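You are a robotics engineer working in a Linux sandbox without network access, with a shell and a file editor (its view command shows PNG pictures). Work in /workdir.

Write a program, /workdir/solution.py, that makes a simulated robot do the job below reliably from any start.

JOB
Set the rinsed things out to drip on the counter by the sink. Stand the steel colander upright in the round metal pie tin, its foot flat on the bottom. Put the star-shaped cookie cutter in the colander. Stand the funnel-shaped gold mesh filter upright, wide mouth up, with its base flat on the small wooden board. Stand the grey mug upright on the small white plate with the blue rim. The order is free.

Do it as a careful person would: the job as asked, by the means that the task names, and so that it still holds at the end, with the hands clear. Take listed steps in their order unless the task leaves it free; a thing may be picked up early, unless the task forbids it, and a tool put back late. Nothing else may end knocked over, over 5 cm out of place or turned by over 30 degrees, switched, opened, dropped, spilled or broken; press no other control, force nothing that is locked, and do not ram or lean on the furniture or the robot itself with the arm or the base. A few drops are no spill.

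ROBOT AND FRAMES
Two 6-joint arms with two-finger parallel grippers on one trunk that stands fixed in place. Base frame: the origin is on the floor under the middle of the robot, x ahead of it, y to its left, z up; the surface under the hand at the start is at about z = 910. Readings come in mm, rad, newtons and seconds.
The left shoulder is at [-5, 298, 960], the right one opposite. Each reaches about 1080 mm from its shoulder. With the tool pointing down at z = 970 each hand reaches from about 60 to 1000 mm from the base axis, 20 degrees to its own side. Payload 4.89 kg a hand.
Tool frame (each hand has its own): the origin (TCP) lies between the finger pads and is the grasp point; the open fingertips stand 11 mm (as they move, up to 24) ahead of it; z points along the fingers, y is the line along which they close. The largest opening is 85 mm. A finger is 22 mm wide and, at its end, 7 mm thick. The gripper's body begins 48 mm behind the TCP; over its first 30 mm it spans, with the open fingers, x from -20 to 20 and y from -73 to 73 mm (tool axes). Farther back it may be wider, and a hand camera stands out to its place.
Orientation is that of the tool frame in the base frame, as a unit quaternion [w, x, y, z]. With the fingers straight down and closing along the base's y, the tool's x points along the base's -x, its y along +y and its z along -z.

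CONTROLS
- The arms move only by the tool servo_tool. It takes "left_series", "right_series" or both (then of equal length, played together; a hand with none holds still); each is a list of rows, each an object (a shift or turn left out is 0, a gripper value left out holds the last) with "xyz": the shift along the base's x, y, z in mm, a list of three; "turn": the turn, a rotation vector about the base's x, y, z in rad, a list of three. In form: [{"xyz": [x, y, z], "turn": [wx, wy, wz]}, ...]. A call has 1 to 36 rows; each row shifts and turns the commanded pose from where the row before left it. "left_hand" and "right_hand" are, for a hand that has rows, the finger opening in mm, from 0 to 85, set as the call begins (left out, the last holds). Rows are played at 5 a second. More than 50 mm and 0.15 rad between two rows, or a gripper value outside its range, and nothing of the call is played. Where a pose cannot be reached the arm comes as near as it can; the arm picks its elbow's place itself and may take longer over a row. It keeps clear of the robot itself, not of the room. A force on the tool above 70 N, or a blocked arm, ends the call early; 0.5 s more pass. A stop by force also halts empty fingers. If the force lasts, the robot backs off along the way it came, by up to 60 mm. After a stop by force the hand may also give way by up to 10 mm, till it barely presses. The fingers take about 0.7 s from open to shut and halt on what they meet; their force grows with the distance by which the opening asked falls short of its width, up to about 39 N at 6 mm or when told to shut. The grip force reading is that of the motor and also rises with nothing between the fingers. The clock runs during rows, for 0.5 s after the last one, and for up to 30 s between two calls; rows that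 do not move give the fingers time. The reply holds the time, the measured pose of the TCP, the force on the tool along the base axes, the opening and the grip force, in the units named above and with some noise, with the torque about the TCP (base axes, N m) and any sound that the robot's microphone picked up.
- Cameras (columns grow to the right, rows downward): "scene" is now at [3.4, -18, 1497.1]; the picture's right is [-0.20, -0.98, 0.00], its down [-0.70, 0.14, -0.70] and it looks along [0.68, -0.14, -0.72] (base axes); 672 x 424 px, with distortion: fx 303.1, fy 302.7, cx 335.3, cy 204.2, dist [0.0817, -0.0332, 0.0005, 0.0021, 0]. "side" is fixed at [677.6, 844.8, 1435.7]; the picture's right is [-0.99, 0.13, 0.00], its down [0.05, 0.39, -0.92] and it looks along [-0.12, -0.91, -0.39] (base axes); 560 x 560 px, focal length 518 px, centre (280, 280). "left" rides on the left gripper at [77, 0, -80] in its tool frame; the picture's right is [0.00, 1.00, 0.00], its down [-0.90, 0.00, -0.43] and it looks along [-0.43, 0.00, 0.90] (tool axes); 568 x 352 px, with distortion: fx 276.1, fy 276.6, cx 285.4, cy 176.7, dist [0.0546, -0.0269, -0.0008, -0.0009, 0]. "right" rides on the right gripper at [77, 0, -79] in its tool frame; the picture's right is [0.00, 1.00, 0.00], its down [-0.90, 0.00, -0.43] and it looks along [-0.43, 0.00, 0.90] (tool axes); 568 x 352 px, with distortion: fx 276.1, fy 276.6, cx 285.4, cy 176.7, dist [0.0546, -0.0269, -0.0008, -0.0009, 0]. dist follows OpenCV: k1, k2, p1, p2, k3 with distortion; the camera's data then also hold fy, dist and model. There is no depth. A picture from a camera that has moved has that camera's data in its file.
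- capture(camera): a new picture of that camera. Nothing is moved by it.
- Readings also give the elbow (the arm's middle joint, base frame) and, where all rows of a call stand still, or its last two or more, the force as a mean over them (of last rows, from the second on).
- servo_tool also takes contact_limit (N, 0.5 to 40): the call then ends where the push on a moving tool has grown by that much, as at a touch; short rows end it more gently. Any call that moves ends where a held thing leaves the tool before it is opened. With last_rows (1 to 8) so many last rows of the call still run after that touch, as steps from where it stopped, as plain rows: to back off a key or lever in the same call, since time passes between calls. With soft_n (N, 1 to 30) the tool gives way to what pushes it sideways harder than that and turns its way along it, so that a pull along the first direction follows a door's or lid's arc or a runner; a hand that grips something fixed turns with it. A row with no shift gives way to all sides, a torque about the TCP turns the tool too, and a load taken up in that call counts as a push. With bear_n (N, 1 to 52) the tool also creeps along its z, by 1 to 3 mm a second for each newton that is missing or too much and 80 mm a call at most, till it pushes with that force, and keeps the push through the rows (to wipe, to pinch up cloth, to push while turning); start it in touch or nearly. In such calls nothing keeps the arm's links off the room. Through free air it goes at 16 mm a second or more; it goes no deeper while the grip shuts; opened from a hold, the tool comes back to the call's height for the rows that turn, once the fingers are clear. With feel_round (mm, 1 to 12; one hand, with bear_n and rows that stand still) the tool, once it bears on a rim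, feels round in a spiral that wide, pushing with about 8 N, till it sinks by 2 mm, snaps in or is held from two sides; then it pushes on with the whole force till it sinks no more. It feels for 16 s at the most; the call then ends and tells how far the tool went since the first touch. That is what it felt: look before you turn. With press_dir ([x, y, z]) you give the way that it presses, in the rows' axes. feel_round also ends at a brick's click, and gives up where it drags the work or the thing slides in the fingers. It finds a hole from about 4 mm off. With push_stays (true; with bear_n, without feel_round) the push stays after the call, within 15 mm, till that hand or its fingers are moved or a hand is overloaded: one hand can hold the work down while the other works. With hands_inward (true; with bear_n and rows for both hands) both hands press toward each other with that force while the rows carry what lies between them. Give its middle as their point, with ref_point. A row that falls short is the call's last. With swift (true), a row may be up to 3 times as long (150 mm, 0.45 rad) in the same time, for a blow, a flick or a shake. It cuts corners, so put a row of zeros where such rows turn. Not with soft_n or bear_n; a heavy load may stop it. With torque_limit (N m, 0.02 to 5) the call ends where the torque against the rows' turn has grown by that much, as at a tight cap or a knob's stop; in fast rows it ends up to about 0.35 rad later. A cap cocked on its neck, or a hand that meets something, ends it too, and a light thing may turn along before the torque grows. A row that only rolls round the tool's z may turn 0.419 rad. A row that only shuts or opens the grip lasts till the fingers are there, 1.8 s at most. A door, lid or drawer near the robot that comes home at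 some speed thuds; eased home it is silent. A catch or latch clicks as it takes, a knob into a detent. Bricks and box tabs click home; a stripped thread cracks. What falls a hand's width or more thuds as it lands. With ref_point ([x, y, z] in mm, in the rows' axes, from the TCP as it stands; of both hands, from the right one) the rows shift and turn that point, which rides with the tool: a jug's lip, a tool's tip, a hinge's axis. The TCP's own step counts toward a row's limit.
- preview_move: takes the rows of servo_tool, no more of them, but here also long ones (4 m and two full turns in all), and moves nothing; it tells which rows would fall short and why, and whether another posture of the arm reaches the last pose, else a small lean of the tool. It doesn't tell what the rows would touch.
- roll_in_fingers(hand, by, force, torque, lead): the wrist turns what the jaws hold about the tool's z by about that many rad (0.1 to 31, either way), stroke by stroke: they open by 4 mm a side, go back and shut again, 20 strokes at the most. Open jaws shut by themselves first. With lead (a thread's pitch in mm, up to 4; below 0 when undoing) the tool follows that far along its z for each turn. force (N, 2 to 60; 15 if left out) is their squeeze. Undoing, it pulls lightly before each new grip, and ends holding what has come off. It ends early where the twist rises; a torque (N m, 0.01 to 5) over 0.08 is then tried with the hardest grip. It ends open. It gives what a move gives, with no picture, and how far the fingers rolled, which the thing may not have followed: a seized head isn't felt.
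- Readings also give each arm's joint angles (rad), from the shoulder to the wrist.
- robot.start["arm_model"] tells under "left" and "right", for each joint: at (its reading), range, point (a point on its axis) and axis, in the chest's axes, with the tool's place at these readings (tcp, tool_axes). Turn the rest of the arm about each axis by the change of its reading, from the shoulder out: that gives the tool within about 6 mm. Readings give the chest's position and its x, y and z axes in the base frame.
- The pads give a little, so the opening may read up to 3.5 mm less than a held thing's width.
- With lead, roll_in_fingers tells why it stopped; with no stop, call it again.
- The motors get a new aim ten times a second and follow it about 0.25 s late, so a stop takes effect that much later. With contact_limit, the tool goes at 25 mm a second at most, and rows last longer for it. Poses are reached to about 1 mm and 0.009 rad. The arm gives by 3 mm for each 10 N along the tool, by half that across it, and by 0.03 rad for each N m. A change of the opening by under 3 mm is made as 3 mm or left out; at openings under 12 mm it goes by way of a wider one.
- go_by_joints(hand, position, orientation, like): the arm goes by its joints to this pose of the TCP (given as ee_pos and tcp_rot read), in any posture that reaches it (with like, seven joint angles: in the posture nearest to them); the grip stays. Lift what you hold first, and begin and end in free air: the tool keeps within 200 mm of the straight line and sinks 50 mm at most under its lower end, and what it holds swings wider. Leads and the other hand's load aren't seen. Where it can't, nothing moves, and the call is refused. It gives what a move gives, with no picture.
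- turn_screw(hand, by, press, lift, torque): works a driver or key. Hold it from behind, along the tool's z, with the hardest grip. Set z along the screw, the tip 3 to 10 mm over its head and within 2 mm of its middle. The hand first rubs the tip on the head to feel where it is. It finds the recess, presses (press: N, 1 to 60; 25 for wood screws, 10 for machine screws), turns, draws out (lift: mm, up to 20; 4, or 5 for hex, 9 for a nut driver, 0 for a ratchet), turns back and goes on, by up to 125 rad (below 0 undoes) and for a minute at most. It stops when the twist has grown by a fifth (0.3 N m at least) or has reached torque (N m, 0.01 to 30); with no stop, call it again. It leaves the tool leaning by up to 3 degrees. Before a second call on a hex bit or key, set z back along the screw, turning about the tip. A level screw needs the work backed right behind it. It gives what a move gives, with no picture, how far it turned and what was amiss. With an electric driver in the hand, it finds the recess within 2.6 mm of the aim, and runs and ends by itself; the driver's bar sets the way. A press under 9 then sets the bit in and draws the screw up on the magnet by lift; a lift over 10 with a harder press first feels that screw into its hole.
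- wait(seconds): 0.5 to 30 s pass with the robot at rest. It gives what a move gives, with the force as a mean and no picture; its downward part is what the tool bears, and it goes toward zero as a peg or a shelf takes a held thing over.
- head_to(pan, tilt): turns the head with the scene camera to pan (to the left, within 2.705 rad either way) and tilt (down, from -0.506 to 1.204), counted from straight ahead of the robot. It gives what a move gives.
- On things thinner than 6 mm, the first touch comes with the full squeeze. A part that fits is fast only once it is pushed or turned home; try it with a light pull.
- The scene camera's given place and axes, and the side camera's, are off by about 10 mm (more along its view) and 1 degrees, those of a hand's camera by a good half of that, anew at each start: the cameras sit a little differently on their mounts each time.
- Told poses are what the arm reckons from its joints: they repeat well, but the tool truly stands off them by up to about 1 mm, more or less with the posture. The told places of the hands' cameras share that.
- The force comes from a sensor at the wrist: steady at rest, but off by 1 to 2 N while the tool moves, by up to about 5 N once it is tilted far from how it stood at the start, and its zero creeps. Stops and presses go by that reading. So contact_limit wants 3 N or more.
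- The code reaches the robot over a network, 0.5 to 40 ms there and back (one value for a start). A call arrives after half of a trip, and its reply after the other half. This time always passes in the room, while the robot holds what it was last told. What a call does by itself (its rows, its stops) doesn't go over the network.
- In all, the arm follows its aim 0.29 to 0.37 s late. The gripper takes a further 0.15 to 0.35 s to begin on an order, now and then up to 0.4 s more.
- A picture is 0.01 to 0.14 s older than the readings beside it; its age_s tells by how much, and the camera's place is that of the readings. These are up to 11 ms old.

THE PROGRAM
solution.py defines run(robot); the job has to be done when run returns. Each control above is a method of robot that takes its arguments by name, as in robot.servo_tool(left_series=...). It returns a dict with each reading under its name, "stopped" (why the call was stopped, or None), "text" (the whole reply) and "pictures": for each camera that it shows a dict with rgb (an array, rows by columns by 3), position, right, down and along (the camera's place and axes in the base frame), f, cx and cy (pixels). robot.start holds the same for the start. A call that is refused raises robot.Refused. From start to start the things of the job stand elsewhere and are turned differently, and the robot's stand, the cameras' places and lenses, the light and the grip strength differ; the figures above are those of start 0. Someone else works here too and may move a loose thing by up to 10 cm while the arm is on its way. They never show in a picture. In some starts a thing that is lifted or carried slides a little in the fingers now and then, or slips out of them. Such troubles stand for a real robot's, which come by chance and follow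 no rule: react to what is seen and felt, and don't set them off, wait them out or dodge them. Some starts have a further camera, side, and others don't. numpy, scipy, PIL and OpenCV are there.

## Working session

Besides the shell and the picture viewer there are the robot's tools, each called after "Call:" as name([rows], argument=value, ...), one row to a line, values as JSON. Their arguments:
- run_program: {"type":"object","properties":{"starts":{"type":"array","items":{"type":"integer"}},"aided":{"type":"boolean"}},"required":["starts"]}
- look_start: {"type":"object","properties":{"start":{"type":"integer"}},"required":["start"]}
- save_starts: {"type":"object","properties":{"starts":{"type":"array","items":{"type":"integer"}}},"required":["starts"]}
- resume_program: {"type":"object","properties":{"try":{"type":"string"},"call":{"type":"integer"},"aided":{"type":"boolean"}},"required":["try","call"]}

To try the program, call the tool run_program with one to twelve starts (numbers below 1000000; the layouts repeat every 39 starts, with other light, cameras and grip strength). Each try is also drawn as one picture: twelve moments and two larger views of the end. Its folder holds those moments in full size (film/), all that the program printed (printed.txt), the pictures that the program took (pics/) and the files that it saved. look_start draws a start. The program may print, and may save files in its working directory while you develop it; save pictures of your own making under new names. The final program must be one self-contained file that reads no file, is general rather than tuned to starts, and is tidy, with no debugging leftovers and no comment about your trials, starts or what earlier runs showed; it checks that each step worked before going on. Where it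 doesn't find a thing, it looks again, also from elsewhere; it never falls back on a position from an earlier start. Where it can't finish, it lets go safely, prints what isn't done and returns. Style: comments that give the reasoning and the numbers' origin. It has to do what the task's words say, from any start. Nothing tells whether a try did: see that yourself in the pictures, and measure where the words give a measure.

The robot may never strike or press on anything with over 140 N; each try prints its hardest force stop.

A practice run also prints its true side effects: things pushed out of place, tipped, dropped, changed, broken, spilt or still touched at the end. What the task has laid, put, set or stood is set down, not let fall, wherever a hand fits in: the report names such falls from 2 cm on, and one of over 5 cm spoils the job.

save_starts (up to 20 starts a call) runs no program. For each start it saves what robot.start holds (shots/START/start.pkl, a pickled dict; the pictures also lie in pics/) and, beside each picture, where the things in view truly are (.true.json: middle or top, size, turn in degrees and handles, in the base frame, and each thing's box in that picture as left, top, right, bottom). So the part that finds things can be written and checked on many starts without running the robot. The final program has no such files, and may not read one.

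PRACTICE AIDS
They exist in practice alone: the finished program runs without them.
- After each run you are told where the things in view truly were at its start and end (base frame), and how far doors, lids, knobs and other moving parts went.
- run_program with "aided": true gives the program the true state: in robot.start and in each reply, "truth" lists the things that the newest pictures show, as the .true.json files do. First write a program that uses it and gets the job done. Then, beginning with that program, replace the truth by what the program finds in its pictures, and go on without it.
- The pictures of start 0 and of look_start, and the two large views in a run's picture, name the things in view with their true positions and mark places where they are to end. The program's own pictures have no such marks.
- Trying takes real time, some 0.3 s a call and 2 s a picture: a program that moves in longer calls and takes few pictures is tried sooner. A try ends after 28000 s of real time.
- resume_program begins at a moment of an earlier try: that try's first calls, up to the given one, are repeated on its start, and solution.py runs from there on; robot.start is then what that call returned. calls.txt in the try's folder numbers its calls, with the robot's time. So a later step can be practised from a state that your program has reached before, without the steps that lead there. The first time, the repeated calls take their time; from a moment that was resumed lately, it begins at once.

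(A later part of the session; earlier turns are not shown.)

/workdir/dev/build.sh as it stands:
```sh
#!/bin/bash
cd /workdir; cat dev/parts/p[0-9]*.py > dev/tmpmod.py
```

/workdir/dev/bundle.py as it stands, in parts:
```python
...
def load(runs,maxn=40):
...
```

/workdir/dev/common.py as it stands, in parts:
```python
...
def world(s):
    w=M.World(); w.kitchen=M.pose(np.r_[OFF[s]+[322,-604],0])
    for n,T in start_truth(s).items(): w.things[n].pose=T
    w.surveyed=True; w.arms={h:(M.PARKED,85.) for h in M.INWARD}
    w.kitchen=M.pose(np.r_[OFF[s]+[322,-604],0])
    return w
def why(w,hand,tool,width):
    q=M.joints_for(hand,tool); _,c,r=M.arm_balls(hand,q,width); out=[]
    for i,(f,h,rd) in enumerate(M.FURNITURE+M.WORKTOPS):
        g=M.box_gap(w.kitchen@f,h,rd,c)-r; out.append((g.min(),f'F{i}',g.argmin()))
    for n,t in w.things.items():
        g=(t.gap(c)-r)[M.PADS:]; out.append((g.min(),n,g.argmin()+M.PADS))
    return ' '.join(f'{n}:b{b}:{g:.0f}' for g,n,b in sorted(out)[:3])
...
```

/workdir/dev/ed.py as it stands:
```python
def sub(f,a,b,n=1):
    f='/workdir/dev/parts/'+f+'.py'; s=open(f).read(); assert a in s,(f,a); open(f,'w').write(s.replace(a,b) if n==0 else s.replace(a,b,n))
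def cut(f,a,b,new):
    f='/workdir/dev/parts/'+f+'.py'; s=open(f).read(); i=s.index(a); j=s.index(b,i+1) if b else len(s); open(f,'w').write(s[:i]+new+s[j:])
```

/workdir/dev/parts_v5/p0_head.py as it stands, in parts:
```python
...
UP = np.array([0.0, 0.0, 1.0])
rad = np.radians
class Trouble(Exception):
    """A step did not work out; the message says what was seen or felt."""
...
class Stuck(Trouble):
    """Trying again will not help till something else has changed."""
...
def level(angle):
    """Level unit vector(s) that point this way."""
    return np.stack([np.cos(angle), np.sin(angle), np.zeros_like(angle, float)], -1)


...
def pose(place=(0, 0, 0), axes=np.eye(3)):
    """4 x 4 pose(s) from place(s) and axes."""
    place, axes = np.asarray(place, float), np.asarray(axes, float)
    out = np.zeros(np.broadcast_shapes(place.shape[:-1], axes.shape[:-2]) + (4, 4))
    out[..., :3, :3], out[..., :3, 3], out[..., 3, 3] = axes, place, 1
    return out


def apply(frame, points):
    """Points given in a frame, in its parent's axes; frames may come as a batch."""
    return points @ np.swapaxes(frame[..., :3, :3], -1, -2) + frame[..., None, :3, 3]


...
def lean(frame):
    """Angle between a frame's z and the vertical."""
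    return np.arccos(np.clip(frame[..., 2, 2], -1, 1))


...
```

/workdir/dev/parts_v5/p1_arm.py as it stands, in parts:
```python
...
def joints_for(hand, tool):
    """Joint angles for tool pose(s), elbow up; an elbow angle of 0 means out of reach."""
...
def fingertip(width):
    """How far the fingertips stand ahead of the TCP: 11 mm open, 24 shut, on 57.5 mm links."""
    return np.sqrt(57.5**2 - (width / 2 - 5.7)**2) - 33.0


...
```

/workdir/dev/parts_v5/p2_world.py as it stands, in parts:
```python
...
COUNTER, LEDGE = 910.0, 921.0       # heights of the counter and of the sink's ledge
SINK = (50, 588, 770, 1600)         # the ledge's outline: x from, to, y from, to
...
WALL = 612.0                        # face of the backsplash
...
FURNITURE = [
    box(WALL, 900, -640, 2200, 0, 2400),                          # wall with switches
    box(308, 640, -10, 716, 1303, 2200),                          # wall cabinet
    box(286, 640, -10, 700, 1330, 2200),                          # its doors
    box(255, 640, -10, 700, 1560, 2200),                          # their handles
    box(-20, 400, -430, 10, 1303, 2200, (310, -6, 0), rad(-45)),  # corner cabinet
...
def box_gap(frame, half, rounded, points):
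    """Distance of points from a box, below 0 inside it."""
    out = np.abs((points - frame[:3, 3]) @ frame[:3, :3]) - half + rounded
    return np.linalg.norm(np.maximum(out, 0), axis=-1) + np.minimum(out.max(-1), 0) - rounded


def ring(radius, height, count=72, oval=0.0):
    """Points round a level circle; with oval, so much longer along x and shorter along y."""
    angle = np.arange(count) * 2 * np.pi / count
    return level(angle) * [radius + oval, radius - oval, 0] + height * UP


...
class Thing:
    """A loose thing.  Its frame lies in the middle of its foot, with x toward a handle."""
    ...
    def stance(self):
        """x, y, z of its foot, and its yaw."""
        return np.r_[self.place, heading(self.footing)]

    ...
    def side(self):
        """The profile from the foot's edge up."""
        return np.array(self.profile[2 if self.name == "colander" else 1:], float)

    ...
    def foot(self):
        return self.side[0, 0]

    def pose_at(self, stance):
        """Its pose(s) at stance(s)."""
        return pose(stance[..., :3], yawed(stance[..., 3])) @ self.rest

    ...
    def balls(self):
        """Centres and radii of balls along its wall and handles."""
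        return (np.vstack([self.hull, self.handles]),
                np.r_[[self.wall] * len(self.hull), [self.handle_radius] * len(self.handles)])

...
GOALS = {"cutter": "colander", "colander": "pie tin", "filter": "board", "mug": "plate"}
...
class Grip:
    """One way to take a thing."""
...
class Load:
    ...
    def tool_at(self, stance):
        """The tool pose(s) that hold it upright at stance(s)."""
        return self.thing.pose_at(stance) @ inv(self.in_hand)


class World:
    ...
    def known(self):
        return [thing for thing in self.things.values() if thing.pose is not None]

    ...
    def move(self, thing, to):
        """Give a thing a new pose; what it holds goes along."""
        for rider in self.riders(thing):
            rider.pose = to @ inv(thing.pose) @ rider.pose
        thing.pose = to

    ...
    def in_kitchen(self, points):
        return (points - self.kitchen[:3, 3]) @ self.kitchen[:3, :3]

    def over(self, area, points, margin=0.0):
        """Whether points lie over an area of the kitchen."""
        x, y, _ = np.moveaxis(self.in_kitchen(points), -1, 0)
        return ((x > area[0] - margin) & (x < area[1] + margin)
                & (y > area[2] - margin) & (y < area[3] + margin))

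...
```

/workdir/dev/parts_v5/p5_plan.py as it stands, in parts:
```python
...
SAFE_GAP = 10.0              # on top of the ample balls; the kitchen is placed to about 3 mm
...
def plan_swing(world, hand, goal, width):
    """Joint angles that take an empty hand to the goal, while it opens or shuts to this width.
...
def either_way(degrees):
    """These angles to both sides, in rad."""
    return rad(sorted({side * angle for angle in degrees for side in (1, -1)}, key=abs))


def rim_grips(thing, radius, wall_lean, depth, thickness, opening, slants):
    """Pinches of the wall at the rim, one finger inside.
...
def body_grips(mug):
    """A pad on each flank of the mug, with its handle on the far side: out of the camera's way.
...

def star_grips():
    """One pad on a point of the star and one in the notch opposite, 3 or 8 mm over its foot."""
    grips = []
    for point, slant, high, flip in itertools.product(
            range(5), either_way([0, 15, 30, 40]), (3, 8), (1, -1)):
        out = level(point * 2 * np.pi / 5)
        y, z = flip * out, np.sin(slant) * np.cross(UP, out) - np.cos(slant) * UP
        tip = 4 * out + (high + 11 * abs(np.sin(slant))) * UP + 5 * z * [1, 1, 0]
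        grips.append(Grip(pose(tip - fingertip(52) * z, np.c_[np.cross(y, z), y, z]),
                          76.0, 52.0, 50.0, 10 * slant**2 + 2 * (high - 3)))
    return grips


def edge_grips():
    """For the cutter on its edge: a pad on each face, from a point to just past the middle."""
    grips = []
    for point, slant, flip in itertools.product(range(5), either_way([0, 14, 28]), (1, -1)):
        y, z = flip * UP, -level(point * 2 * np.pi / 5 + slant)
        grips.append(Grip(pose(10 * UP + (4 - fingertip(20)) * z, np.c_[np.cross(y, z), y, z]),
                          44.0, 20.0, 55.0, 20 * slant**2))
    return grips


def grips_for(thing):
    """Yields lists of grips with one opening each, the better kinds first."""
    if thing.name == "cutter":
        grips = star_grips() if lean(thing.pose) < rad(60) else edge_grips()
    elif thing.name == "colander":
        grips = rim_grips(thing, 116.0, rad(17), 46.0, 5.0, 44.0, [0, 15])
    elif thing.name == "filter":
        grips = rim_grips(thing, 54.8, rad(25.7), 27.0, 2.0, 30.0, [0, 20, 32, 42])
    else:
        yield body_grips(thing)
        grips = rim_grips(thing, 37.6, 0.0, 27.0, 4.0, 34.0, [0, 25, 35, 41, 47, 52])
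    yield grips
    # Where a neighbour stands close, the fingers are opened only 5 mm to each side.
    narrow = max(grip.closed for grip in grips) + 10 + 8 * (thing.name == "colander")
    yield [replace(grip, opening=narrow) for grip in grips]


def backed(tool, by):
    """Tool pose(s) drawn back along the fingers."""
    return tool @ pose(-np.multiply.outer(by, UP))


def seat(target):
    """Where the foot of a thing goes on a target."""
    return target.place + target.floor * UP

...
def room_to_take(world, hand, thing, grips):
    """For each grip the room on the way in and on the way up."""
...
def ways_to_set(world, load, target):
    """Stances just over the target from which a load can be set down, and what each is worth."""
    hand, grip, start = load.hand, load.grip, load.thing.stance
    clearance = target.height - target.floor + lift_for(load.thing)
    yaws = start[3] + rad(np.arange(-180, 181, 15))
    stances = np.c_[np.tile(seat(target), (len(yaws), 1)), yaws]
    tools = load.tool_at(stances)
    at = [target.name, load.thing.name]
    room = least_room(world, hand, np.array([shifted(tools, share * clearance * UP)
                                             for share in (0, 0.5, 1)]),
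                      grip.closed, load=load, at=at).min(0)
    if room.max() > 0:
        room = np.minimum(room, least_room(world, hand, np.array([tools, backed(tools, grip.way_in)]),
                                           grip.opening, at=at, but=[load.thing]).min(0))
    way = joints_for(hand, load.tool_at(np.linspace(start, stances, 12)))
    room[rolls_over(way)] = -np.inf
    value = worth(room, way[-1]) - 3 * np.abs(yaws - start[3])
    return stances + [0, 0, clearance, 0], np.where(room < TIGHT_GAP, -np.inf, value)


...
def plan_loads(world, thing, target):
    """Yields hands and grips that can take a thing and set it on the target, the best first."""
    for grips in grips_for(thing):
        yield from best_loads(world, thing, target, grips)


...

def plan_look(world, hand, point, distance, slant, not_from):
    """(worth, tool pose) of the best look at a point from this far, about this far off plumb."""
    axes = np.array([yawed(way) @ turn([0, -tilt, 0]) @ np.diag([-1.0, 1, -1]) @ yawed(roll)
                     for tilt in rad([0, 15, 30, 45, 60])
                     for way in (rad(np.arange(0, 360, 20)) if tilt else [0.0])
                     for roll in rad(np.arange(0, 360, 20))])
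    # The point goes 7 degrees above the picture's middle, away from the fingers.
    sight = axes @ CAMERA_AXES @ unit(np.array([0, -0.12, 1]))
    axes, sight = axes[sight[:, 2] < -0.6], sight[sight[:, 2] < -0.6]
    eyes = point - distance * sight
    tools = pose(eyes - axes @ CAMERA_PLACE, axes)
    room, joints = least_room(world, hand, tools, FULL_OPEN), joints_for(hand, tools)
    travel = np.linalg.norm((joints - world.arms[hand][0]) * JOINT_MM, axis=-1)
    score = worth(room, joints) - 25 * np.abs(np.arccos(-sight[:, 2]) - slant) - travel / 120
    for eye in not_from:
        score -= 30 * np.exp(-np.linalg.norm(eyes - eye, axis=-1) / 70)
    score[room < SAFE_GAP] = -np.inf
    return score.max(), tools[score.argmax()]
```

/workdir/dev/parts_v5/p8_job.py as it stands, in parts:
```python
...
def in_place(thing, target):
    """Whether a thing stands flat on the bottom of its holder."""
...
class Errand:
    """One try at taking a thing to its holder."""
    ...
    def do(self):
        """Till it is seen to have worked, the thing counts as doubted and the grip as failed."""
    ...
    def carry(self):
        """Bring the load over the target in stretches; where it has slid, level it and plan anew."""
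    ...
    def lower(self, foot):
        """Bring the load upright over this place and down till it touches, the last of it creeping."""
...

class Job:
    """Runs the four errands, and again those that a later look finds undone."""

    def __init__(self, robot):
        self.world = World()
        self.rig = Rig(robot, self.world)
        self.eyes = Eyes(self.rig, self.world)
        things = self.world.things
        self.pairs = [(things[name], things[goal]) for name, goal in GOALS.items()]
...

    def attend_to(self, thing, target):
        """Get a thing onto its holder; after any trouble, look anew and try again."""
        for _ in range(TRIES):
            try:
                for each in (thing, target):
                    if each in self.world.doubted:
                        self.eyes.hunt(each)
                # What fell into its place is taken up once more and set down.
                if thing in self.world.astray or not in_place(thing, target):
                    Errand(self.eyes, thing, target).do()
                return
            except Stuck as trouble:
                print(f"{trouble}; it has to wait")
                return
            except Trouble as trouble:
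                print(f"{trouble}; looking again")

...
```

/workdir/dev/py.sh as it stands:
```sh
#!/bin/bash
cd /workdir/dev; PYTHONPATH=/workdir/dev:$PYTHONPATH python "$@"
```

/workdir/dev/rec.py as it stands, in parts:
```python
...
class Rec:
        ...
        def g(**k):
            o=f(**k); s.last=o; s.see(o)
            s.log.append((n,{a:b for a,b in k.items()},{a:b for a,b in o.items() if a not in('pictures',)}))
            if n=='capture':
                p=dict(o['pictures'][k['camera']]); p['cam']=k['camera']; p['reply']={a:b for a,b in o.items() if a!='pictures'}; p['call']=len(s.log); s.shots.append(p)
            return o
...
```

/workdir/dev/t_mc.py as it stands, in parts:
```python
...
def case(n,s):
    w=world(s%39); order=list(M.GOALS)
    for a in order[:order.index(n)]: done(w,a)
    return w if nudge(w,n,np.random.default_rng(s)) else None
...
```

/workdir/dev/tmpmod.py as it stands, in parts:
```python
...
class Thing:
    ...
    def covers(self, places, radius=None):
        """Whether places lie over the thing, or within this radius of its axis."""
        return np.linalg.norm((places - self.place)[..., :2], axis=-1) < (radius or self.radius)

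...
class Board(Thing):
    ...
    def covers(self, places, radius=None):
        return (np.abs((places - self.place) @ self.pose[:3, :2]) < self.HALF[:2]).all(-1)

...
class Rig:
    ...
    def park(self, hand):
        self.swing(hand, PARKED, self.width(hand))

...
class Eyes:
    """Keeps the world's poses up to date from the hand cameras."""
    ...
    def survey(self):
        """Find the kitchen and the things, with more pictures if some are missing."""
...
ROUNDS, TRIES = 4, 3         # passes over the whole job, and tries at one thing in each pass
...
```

```bash
cd /workdir/dev && ls parts && grep -n "note" parts/*.py && export OMP_NUM_THREADS=1 OPENBLAS_NUM_THREADS=1; cat > t_mc2.py <<'E'
from t_mc import *
import itertools
def grips(slants,opening,kind,way=50.,highs=(3,8)):
    G=[]
    for point, slant, high, flip in itertools.product(range(5), M.either_way(slants), highs, (1, -1)):
        a=point * 2 * np.pi / 5
        if kind==0: out=M.level(a); mid=4*out; wd=52.
        else: out=M.level(a+np.pi/2); mid=9.1*M.level(a); wd=58.
        y, z = flip * out, np.sin(slant) * np.cross(M.UP, out) - np.cos(slant) * M.UP
        tip = mid + (high + 11 * abs(np.sin(slant))) * M.UP + 5 * z * [1, 1, 0]
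        G.append(M.Grip(M.pose(tip - M.fingertip(wd) * z, np.c_[np.cross(y, z), y, z]),opening, wd, way, 0)); G[-1].sl=np.degrees(slant)
    return G
for s in [5, 27, 44, 66, 87, 96, 100, 124, 147]:
    w=case('cutter',s); c=w.things['cutter']; pts=M.apply(c.pose,c.balls[0])
    gap=min(M.box_gap(w.kitchen@f,h,r,pts).min() for f,h,r in M.FURNITURE)
    for kind,op in ((0,62.),(1,68.)):
        G=grips([30,35,40,45,50,55,60,64],op,kind)
        room=np.max([M.room_to_take(w,h,c,G) for h in ['right']],0); sl=np.abs([g.sl for g in G]).round()
        i=room.argmax()
        print(s,kind,w.in_kitchen(c.place)[:2],'gap %.0f'%gap,{int(a):round(room[sl==a].max()) if np.isfinite(room[sl==a].max()) else None for a in np.unique(sl)},why(w,'right',c.pose@G[i].tool,op),flush=True)
E
./py.sh t_mc2.py; cat x4.py; cat rec.py
```

```text
p0_head.py
p1_arm.py
p2_world.py
p3_see.py
p4_find.py
p5_plan.py
p6_rig.py
p7_eyes.py
p8_job.py
parts/p7_eyes.py:124:        self.note("find", thing, score, where)
parts/p7_eyes.py:151:        self.note("askew", thing, score, where)
parts/p7_eyes.py:188:        self.note("handle", thing, scores.max() - np.roll(scores, -scores.argmax())[12:-12].max(), thing.pose)
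parts/p7_eyes.py:210:        self.note("confirm", thing, score, unknown.pose @ attitude)
parts/p7_eyes.py:242:        self.note("load", thing, score, where)
parts/p7_eyes.py:281:            self.note("plain", thing, score, thing.pose)
parts/p7_eyes.py:336:    def note(self, *what):
parts/p8_job.py:173:        self.eyes.note("touch", self.thing, self.thing.place[2] - foot[2], self.thing.pose)
5 0 [519.  -18.4] gap 18 {30: -28, 35: -19, 40: -11, 45: -2, 50: 1, 55: 2, 60: -4, 64: -27} F8:b30:2 F14:b0:10 cutter:b36:14
5 1 [519.  -18.4] gap 18 {30: -20, 35: -16, 40: -12, 45: -9, 50: -6, 55: -6, 60: -5, 64: -8} F8:b30:-5 F14:b0:5 F0:b35:20
27 0 [439.3 -32.1] gap 45 {30: -4, 35: -4, 40: -4, 45: 10, 50: 4, 55: 9, 60: 6, 64: -11} F14:b52:3 F6:b79:10 cutter:b42:12
27 1 [439.3 -32.1] gap 45 {30: -23, 35: -11, 40: 0, 45: 9, 50: 16, 55: 18, 60: 5, 64: -4} F14:b0:10 cutter:b24:15 F6:b44:18
44 0 [553.3  52.1] gap 9 {30: -2, 35: 0, 40: 1, 45: 2, 50: 3, 55: 4, 60: 5, 64: -6} F0:b32:5 F14:b0:9 board:b63:11
44 1 [553.3  52.1] gap 9 {30: 3, 35: 8, 40: 6, 45: 11, 50: 16, 55: 7, 60: -15, 64: -14} F14:b0:5 cutter:b36:13 F0:b8:16
66 0 [381.9 -28.6] gap 7 {30: -4, 35: -1, 40: 1, 45: 3, 50: 4, 55: 5, 60: 5, 64: -2} F14:b0:4 F6:b20:5 cutter:b36:11
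66 1 [381.9 -28.6] gap 7 {30: -14, 35: -8, 40: -2, 45: 5, 50: 13, 55: 14, 60: 4, 64: -5} F14:b0:5 F6:b20:14 cutter:b24:22
87 0 [360.8 -14.8] gap 5 {30: -12, 35: -8, 40: -5, 45: 0, 50: 3, 55: -5, 60: -13, 64: -19} F14:b0:5 F6:b81:7 cutter:b36:11
87 1 [360.8 -14.8] gap 5 {30: -11, 35: -11, 40: -11, 45: -10, 50: -10, 55: -10, 60: -9, 64: -9} F6:b20:-9 pie tin:b63:2 F14:b0:4
96 0 [457.2 -22.9] gap 68 {30: -19, 35: -5, 40: 6, 45: 13, 50: 4, 55: 6, 60: -11, 64: -27} F14:b0:5 cutter:b36:12 F6:b81:16
96 1 [457.2 -22.9] gap 68 {30: -20, 35: -8, 40: 3, 45: 13, 50: 11, 55: 12, 60: 2, 64: -7} F14:b0:10 F6:b81:13 cutter:b36:24
100 0 [563.3 137.6] gap 25 {30: 2, 35: 3, 40: 8, 45: 7, 50: 9, 55: 10, 60: 5, 64: -17} F14:b0:5 F0:b8:10 cutter:b36:11
100 1 [563.3 137.6] gap 25 {30: 9, 35: 10, 40: 10, 45: 10, 50: 11, 55: 11, 60: -3, 64: -16} F14:b0:10 F0:b8:11 board:b63:13
124 0 [386.4 -30. ] gap 12 {30: 0, 35: 2, 40: 2, 45: 2, 50: -1, 55: -6, 60: -13, 64: -20} colander:b56:2 board:b52:9 F14:b8:10
124 1 [386.4 -30. ] gap 12 {30: -6, 35: -4, 40: -3, 45: -2, 50: -2, 55: -2, 60: -15, 64: -37} F6:b20:-2 pie tin:b63:4 colander:b56:6
147 0 [512.9 -29.3] gap 23 {30: -33, 35: -21, 40: -11, 45: -10, 50: -10, 55: -9, 60: -9, 64: -8} F8:b32:-8 board:b63:-6 F14:b63:6
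147 1 [512.9 -29.3] gap 23 {30: -24, 35: -22, 40: -21, 45: -20, 50: -20, 55: -21, 60: -19, 64: -18} F8:b32:-18 F14:b0:4 F0:b66:13

NAME={'colander':'colander','pie tin':'pie tin','star cookie cutter':'cutter','mesh filter cone':'filter','small board':'board','grey mug':'mug','side plate':'plate'}
_run=run
def run(robot):
    r=Rec(robot); notes=[]; lines=[]
    def note(self,kind,thing,score,T):
        t={NAME.get(n):v for n,v in r.truth.items()}.get(thing.name); s=f'#{len(r.log)} p{len(r.shots)-1} {kind} {thing.name} {score:.2f}'
        if T is not None:
            s+=f' at {np.round(T[:3,3],1).tolist()} yaw {np.degrees(heading(T)):.0f} lean {np.degrees(lean(T)):.1f}'
            if t:
                c=apply(T,np.array([[{'mug':18.7,'cutter':0}.get(thing.name,0),0,t['size'][2]/2]]))[0]
                s+=f" err {np.round(c-t['centre'],1).tolist()} true yaw {t['yaw']:.0f} tilt {t['tilt']}"
        lines.append(s); notes.append((kind,thing.name,score,T,len(r.shots)-1,len(r.log),{n:x.pose for n,x in self.world.things.items()},{h:m.pose for h,m in self.mounts.items()},self.world.kitchen))
    Eyes.note=note
    play=Rig.play
    def play2(self,hand,tools,**o):
        try: return play(self,hand,tools,**o)
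        finally:
            R=self.reply; st=R['stopped']
            lines.append(f"#{len(r.log)} t{R['t']} {hand[0]} n{len(tools)} {o if o else ''} -> {R[hand+'_ee_pos']} F{R[hand+'_contact_force']} w{R[hand+'_width']} {st or ''} {R.get('sound') or ''}")
    Rig.play=play2
    try: _run(r)
    finally:
        r.save(); pickle.dump(notes,open('notes.pkl','wb')); open('trace.txt','w').write('\n'.join(lines)+'\n')


# ======== development only
import pickle, time
class Rec:
    def __init__(s,r): s.r=r; s.start=r.start; s.Refused=r.Refused; s.shots=[]; s.log=[]; s.truth={}; s.see(r.start)
    def see(s,o):
        for t in (o.get('truth') or []): s.truth[t['name']]=t
    def __getattr__(s,n):
        f=getattr(s.r,n)
        def g(**k):
            o=f(**k); s.last=o; s.see(o)
            s.log.append((n,{a:b for a,b in k.items()},{a:b for a,b in o.items() if a not in('pictures',)}))
            if n=='capture':
                p=dict(o['pictures'][k['camera']]); p['cam']=k['camera']; p['reply']={a:b for a,b in o.items() if a!='pictures'}; p['call']=len(s.log); s.shots.append(p)
            return o
        return g
    def save(s): pickle.dump((s.shots,s.log),open('rec.pkl','wb'))
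```

```bash
cd /workdir/dev && cat > /tmp/e.py <<'E'
from ed import *
cut('p5_plan','def star_grips():','def edge_grips():','''def star_grips(slants, turned=0.0, middle=4.0, width=52.0):
    """Pinches across the star, 3 or 8 mm over its foot.

    As a rule one pad goes on a point and one in the notch opposite.  turned is the angle
    between the line of closing and that point, toward which the pinch's middle lies.
    """
    grips = []
    for point, slant, high, flip in itertools.product(
            rad(np.arange(0, 360, 72)), either_way(slants), (3, 8), (1, -1)):
        out = level(point + turned)
        y, z = flip * out, np.sin(slant) * np.cross(UP, out) - np.cos(slant) * UP
        # Slanted pads reach past the middle, since only their front corners are low enough.
        tip = middle * level(point) + (high + 11 * abs(np.sin(slant))) * UP + 9 * z * [1, 1, 0]
        grips.append(Grip(pose(tip - fingertip(width) * z, np.c_[np.cross(y, z), y, z]),
                          width + 24, width, 50.0, 10 * slant**2 + 2 * (high - 3)))
    return grips


''')
cut('p5_plan','def grips_for(thing):','def backed(','''def grips_for(thing):
    """Yields lists of grips with one opening each, the better kinds first."""
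    if thing.name == "cutter" and lean(thing.pose) > rad(60):
        kinds = [edge_grips()]
    elif thing.name == "cutter":
        # Beside the microwave or the wall it takes a flat hand, or a pinch of the two points
        # at +-72 degrees.  Beyond 60 degrees the wrist meets the counter.
        steep = [45, 50, 55, 60]
        kinds = [star_grips([0, 15, 30, 40]), star_grips(steep),
                 star_grips([15, 30, 40, *steep], rad(90), 9.0, 58.0)]
    elif thing.name == "colander":
        kinds = [rim_grips(thing, 116.0, rad(17), 46.0, 5.0, 44.0, [0, 15])]
    elif thing.name == "filter":
        kinds = [rim_grips(thing, 54.8, rad(25.7), 27.0, 2.0, 30.0, [0, 20, 32, 42])]
    else:
        yield body_grips(thing)
        kinds = [rim_grips(thing, 37.6, 0.0, 27.0, 4.0, 34.0, [0, 25, 35, 41, 47, 52])]
    for grips in kinds:
        yield grips
        # Where a neighbour stands close, the fingers are opened only 5 mm to each side.
        narrow = max(grip.closed for grip in grips) + 10 + 8 * (thing.name == "colander")
        yield [replace(grip, opening=narrow) for grip in grips]


''')
sub('p5_plan','def plan_look(','''def free_spots(world, thing):
    """Places for a thing on the open front of the counter; the roomy and near ones first."""
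    grid = itertools.product(range(80, 361, 70), range(100, 701, 75), [COUNTER])
    places = apply(world.kitchen, np.array(list(grid)))
    room = np.min([np.linalg.norm((places - other.place)[:, :2], axis=-1) - other.radius
                   for other in world.known() if other is not thing], 0) - thing.radius
    # 80 mm round a thing leave room for open fingers from any side.
    merit = np.minimum(room, 80) - np.linalg.norm(places - thing.place, axis=-1) / 10
    return [places[i] for i in np.argsort(-merit) if room[i] > 2 * SAFE_GAP]


def plan_detour(world, thing, target):
    """A free spot that a thing can be taken to, and from which another grip takes it on."""
    here = thing.pose
    for place in free_spots(world, thing)[:5]:
        spot = Thing("counter", [(0, 0)], 0.0, 0.0, pose=pose(place))
        world.move(thing, thing.pose_at(np.r_[place, thing.stance[3]]))
        onward = any(plan_loads(world, thing, target))
        world.move(thing, here)
        if onward and any(plan_loads(world, thing, spot)):
            return spot
    raise Stuck(f"no hand has room to take the {thing.name} to the {target.name}")


def plan_look(''')
sub('p8_job','class Job:','''class Detour(Errand):
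    """An errand to a free spot on the counter, of which there is nothing to be seen."""

    def set_on_target(self):
        self.carry()
        self.lower(self.target.place)
        if not in_place(self.thing, self.target):
            raise Trouble(f"the {self.thing.name} does not come to stand on the counter")


class Job:''')
sub('p8_job','''    def attend_to(self''','''    def deliver(self, thing, target):
        """Take a thing to its holder; by way of a free spot if no grip has room at both ends."""
        try:
            Errand(self.eyes, thing, target).do()
        except Stuck:
            if not in_place(thing, target):
                Detour(self.eyes, thing, plan_detour(self.world, thing, target)).do()
                Errand(self.eyes, thing, target).do()

    def attend_to(self''')
sub('p8_job','''                    Errand(self.eyes, thing, target).do()
                return
            except Stuck as''','''                    self.deliver(thing, target)
                return
            except Stuck as''')
E
./py.sh /tmp/e.py && bash build.sh && cat > t_mc4.py <<'E'
from t_mc import *
def first(w,th,tg):
    for ld in M.plan_loads(w,th,tg):
        g=ld.grip
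        try: M.plan_swing(w,ld.hand,M.joints_for(ld.hand,M.backed(th.pose@g.tool,g.way_in)),g.opening)
        except M.NoRoom: continue
        T=th.pose@g.tool
        return f"{ld.hand[0]} slant {180-np.degrees(M.lean(T)):.0f} {'up' if T[2,0]>0 else 'down'} w{g.closed:.0f}/{g.opening:.0f} room {M.room_to_take(w,ld.hand,th,[g])[0]:.0f}"
if __name__=='__main__':
  n=sys.argv[1]
  for s in eval(sys.argv[2]):
    w=case(n,s); th,tg=w.things[n],w.things[M.GOALS[n]]; t0=time.time()
    r=first(w,th,tg)
    if r: print(s,'direct',r,'%.0f s'%(time.time()-t0),flush=True); continue
    t1=time.time()
    try: sp=M.plan_detour(w,th,tg)
    except M.Stuck: print(s,'STUCK','%.0f %.0f s'%(t1-t0,time.time()-t1),flush=True); continue
    print(s,w.in_kitchen(th.place)[:2],'detour',w.in_kitchen(sp.place)[:2],first(w,th,sp),'%.0f %.0f s'%(t1-t0,time.time()-t1),flush=True)
E
export OMP_NUM_THREADS=1 OPENBLAS_NUM_THREADS=1
(./py.sh t_mc4.py cutter '[5, 18, 19, 27, 41, 44, 46, 48, 49, 50, 52]' > o1.txt 2>&1 &) ; ./py.sh t_mc4.py cutter '[58, 66, 84, 87, 89, 94, 96, 100, 119, 122, 124, 147]' > o2.txt 2>&1; sleep 20; cat o1.txt o2.txt
```

```text
Still running in the background as job /tmp/bash_jobs.1000/be1c640dc83c (pid 13095).
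```

```bash
cd /workdir/dev; cat o1.txt o2.txt; ps aux | grep t_mc | head
```

```text
5 STUCK 0 38 s
18 [452.2  -3.8] detour [360. 100.] r slant 40 up w52/76 room 17 2 1 s
19 [293.5  29.3] detour [290. 100.] r slant 30 down w52/76 room 28 3 2 s
27 [439.3 -32.1] detour [150. 325.] r slant 55 up w52/76 room 7 1 166 s
41 [234.4 -36.3] detour [220. 100.] r slant 15 down w52/76 room 8 2 1 s
44 [553.3  52.1] detour [220. 400.] r slant 40 down w58/82 room 6 1 373 s
58 [277.7  17.4] detour [290. 100.] r slant 30 down w52/76 room 28 5 2 s
agent    13104  0.0  0.1   5260  4108 ?        S    14:36   0:00 /bin/bash ./py.sh t_mc4.py cutter [5, 18, 19, 27, 41, 44, 46, 48, 49, 50, 52]
agent    13105  0.0  0.1   5260  4224 ?        S    14:36   0:00 /bin/bash ./py.sh t_mc4.py cutter [58, 66, 84, 87, 89, 94, 96, 100, 119, 122, 124, 147]
agent    13234  0.0  0.0   4320  2700 ?        S    14:46   0:00 grep t_mc
```

```bash
pkill -f t_mc4.py; cd /workdir/dev; export OMP_NUM_THREADS=1 OPENBLAS_NUM_THREADS=1; cat > t_mc5.py <<'E'
from t_mc import *
pc=M.plan_carry
def pc2(world,load,start,goal,target):
    t=time.time(); T=load.tool_at(start); q=M.joints_for(load.hand,T); q2=M.joints_for(load.hand,load.tool_at(goal))
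    r=[world.room(load.hand,x[None],load.grip.closed,load,alone=True)[0] for x in (q,q2)]
    try: p=pc(world,load,start,goal,target); res='ok %d'%len(p); return p
    except M.NoRoom: res='NOWAY'; raise
    finally: print('  ',target.name,world.in_kitchen(goal[:3]),'dyaw %.0f'%np.degrees(goal[3]-start[3]),'slant %.0f'%(180-np.degrees(M.lean(T))),'up' if T[2,0]>0 else 'down','rooms %.0f %.0f'%tuple(r),q.round(2),q2.round(2),res,'%.0f s'%(time.time()-t),why(world,load.hand,T,load.grip.closed),flush=True)
M.plan_carry=pc2
s=int(sys.argv[1]); w=case('cutter',s); print({n:w.in_kitchen(t.place)[:2].round() for n,t in w.things.items()})
M.plan_detour(w,w.things['cutter'],w.things['colander'])
E
(timeout 100 ./py.sh t_mc5.py 27 > o1.txt 2>&1 &) ; timeout 100 ./py.sh t_mc5.py 66 > o2.txt 2>&1; sleep 2; head -12 o1.txt; head -12 o2.txt
```

```text
{'colander': array([186., 578.]), 'pie tin': array([72., 66.]), 'cutter': array([439., -32.]), 'filter': array([517., 290.]), 'board': array([378., 234.]), 'mug': array([528., 807.]), 'plate': array([496., 581.])}
   colander [ 186.  578. 1064.] dyaw 0 slant 15 up rooms 13 60 [ 0.  -0.1  2.2  2.3  1.8 -2.4] [ 0.5  0.2  1.5  1.8  1.8 -1.9] ok 3 0 s F14:b0:32 colander:b29:37 cutter:b24:38
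   counter [150. 325. 939.] dyaw -90 slant 55 up rooms 7 13 [-0.3  0.8  1.4  2.7  2.4 -2.2] [-0.   0.6  1.3  0.9  1.7 -0.1] NOWAY 25 s F6:b81:7 cutter:b36:30 F14:b0:32
   counter [150. 325. 939.] dyaw -105 slant 55 up rooms 7 13 [-0.3  0.8  1.4  2.7  2.4 -2.2] [-0.1  0.6  1.3  1.   1.6  0. ] NOWAY 28 s F6:b81:7 cutter:b36:30 F14:b0:32
   counter [150. 325. 939.] dyaw -105 slant 55 up rooms 7 13 [-0.3  0.8  1.4  2.7  2.4 -2.2] [-0.1  0.6  1.3  0.9  1.6  0. ] NOWAY 32 s F6:b81:7 cutter:b36:34 F14:b0:37
   counter [150. 325. 939.] dyaw 45 slant 55 up rooms 7 13 [-0.3  0.8  1.4  2.7  2.4 -2.2] [ 0.3  0.2  2.5  3.4  2.3 -2.5] ok 4 0 s F6:b81:7 cutter:b36:34 F14:b0:37
{'colander': array([186., 578.]), 'pie tin': array([72., 66.]), 'cutter': array([382., -29.]), 'filter': array([517., 290.]), 'board': array([378., 234.]), 'mug': array([528., 807.]), 'plate': array([496., 581.])}
   colander [ 186.  578. 1064.] dyaw 0 slant 15 up rooms 13 60 [ 0.  -0.1  2.2  2.3  1.8 -2.4] [ 0.5  0.2  1.5  1.8  1.8 -1.9] ok 3 0 s F14:b0:32 colander:b29:37 cutter:b24:38
   counter [150. 325. 939.] dyaw -90 slant 50 up rooms 6 13 [-0.3  0.7  1.4  2.2  2.4 -1.8] [-0.1  0.5  1.4  1.   1.5  0. ] NOWAY 25 s F6:b81:11 F14:b0:32 cutter:b24:35
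   counter [150. 325. 939.] dyaw -75 slant 50 up rooms 6 13 [-0.3  0.7  1.4  2.2  2.4 -1.8] [-0.   0.6  1.4  1.   1.7 -0.1] NOWAY 25 s F6:b81:11 F14:b0:32 cutter:b24:35
   counter [150. 325. 939.] dyaw -75 slant 55 up rooms 6 13 [-0.2  0.7  1.4  2.2  2.5 -1.7] [-0.   0.6  1.3  0.9  1.7 -0.1] NOWAY 32 s F6:b20:13 F14:b0:32 cutter:b24:34
```

```bash
cd /workdir/dev && cat > /tmp/e.py <<'E'
from ed import *
cut('p5_plan','def free_spots(','def plan_detour(','''def free_spots(world, thing):
    """Places on the counter round a thing, with room for it; the roomy and near ones first."""
    places = np.vstack([ring(reach, COUNTER, 12) for reach in (60, 100, 150, 210)])
    places[:, :2] += thing.place[:2]
    places = places[world.over((0, WALL, -640, SINK[2]), places, -thing.radius - SAFE_GAP)]
    gaps = [other.gap(places + height * UP) for height in (6, thing.height)
            for other in world.known() if other is not thing]
    gaps += [box_gap(world.kitchen @ frame, *size, places) for frame, *size in FURNITURE]
    room = np.min(gaps, 0) - thing.radius
    # 80 mm round a thing leave room for open fingers from any side.
    merit = np.minimum(room, 80) - np.linalg.norm(places - thing.place, axis=-1) / 2
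    return [places[i] for i in np.argsort(-merit) if room[i] > SAFE_GAP]


''')
sub('p5_plan','free_spots(world, thing)[:5]','free_spots(world, thing)[:8]')
sub('p5_plan','''    yaws = start[3] + rad(np.arange(-180, 181, 15))
''','''    # On a detour the load is only drawn out of its corner, where a wide turn has no room.
    widest = 30 if target.name == "counter" else 180
    yaws = start[3] + rad(np.arange(-widest, widest + 1, 15))
''')
E
./py.sh /tmp/e.py && bash build.sh; export OMP_NUM_THREADS=1 OPENBLAS_NUM_THREADS=1
(timeout 500 ./py.sh t_mc4.py cutter '[18, 19, 27, 41, 44, 46, 48, 49, 50, 52, 5]' > o1.txt 2>&1 &) ; timeout 500 ./py.sh t_mc4.py cutter '[58, 66, 84, 89, 94, 96, 100, 119, 122, 87, 124, 147]' > o2.txt 2>&1; while pgrep -f t_mc4.py >/dev/null; do sleep 2; done; cat o1.txt o2.txt
```

```text
18 [452.2  -3.8] detour [452.2  56.2] r slant 40 down w52/76 room 17 2 3 s
19 [293.5  29.3] detour [263.5  81.2] r slant 30 down w52/76 room 28 3 2 s
27 [439.3 -32.1] detour [469.3  19.9] r slant 55 up w52/76 room 7 1 4 s
41 [234.4 -36.3] detour [147.8  13.7] r slant 15 down w52/76 room 8 2 1 s
44 [553.3  52.1] detour [493.3  52.1] r slant 60 up w52/62 room 4 1 4 s
46 [323.5  14.4] detour [423.5  14.4] r slant 30 down w52/76 room 25 2 5 s
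48 [290.2  22.4] detour [260.2  74.3] r slant 30 down w52/76 room 28 3 1 s
49 [283.9  19.9] detour [283.9  79.9] r slant 15 down w52/76 room 19 3 1 s
50 [496.    1.2] detour [444.1  31.2] r slant 40 up w52/76 room 7 1 2 s
52 [286.1  25.9] detour [316.1  77.9] r slant 15 down w52/76 room 22 3 1 s
5 STUCK 0 16 s
58 [277.7  17.4] detour [247.7  69.3] r slant 30 down w52/76 room 28 3 1 s
66 [381.9 -28.6] detour [433.8   1.4] r slant 50 up w58/82 room 10 1 2 s
84 direct r slant 30 up w58/82 room 4 2 s
89 [461.3   1.5] detour [409.3  31.5] r slant 40 up w52/76 room 11 2 2 s
94 [282.   17.4] detour [230.   47.4] r slant 15 down w52/76 room 15 2 1 s
96 [457.2 -22.9] detour [427.2  29. ] r slant 45 up w52/76 room 12 1 2 s
100 [563.3 137.6] detour [511.3 107.6] r slant 40 down w52/76 room 7 1 1 s
119 [212.5 -36.4] detour [160.6  -6.4] r slant 15 down w52/76 room 24 2 1 s
122 [565.2 104.9] detour [513.2  74.9] r slant 40 up w52/76 room 16 1 3 s
87 STUCK 1 10 s
124 STUCK 0 23 s
147 STUCK 0 11 s
```

```bash
cd /workdir/dev && cat > /tmp/e.py <<'E'
from ed import *
cut('p8_job','    def deliver(self','    def attend_to(self','''    def deliver(self, thing, target):
        """Take a thing to its holder; by way of free spots while no grip has room at both ends."""
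        for _ in range(TRIES):
            with contextlib.suppress(Stuck):
                Errand(self.eyes, thing, target).do()
                return
            if in_place(thing, target):
                return
            Detour(self.eyes, thing, plan_detour(self.world, thing, target)).do()

''')
sub('p5_plan','axis=-1) / 2\n    return [places','axis=-1) / 3\n    return [places')
E
./py.sh /tmp/e.py && cat > x6.py <<'E'


# harness: put the cutter in a corner first, then do the job
def _corner(job):
    w=job.world; c=w.things['cutter']; tg=w.things['colander']; here=c.pose
    rng=np.random.default_rng(int(abs(c.place[0]*1000)))
    zones=[(200,340,-60,40),(330,470,-40,30),(480,570,-10,160)]
    zone=zones[rng.integers(3)]
    for k in range(400):
        if k%100==99: zone=zones[rng.integers(3)]
        place=apply(w.kitchen,np.array([[rng.uniform(*zone[:2]),rng.uniform(*zone[2:]),COUNTER]]))[0]
        c.pose=pose(place,here[:3,:3]); pts=apply(c.pose,c.balls[0])
        ok=min(box_gap(w.kitchen@f,h,r,pts).min() for f,h,r in FURNITURE)>7 and min(o.gap(np.vstack([pts,place+UP])).min() for o in w.known() if o is not c)>10 and not any(o.covers(place) for o in w.known() if o is not c)
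        ok=ok and max(room_to_take(w,'right',c,g).max() for g in grips_for(c))>5
        ok=ok and not any(plan_loads(w,c,tg))
        c.pose=here
        if not ok: continue
        spot=Thing("counter",[(0,0)],0.,0.,pose=pose(place))
        if not any(plan_loads(w,c,spot)): continue
        print('HARNESS: to',w.in_kitchen(place).round())
        try: Detour(job.eyes,c,spot).do()
        except Trouble as x: print('HARNESS:',x)
        print('HARNESS: at',w.in_kitchen(c.place).round(),'t',job.rig.reply['t'])
        job.rig.park('right'); w.doubted.add(c); return
    print('HARNESS: none')
_survey=Eyes.survey; _init=Job.__init__; _approach=Errand.approach
def _init2(self,robot):
    _init(self,robot); self.eyes.job=self
def _survey2(self):
    _survey(self); _corner(self.job)
def _approach2(self):
    _approach(self)
    if self.thing.name=='cutter':
        g=self.load.grip; T=self.thing.pose@g.tool
        print(f"  to {self.target.name}: slant {180-np.degrees(lean(T)):.0f} {'up' if T[2,0]>0 else 'down'} w{g.closed:.0f}/{g.opening:.0f} room {room_to_take(self.world,self.load.hand,self.thing,[g])[0]:.0f}")
Job.__init__=_init2; Eyes.survey=_survey2; Errand.approach=_approach2
def _work(self):
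    self.eyes.survey(); self.attend_to(*self.pairs[0]); self.pairs=self.pairs[:1]
Job.work=_work
E
cat > mk6.sh <<'E'
#!/bin/bash
cd /workdir; bash dev/build.sh; cat dev/tmpmod.py dev/x6.py dev/rec.py dev/x4.py > solution.py; python -c "import solution"
E
bash mk6.sh
```

```text
(no output)
```

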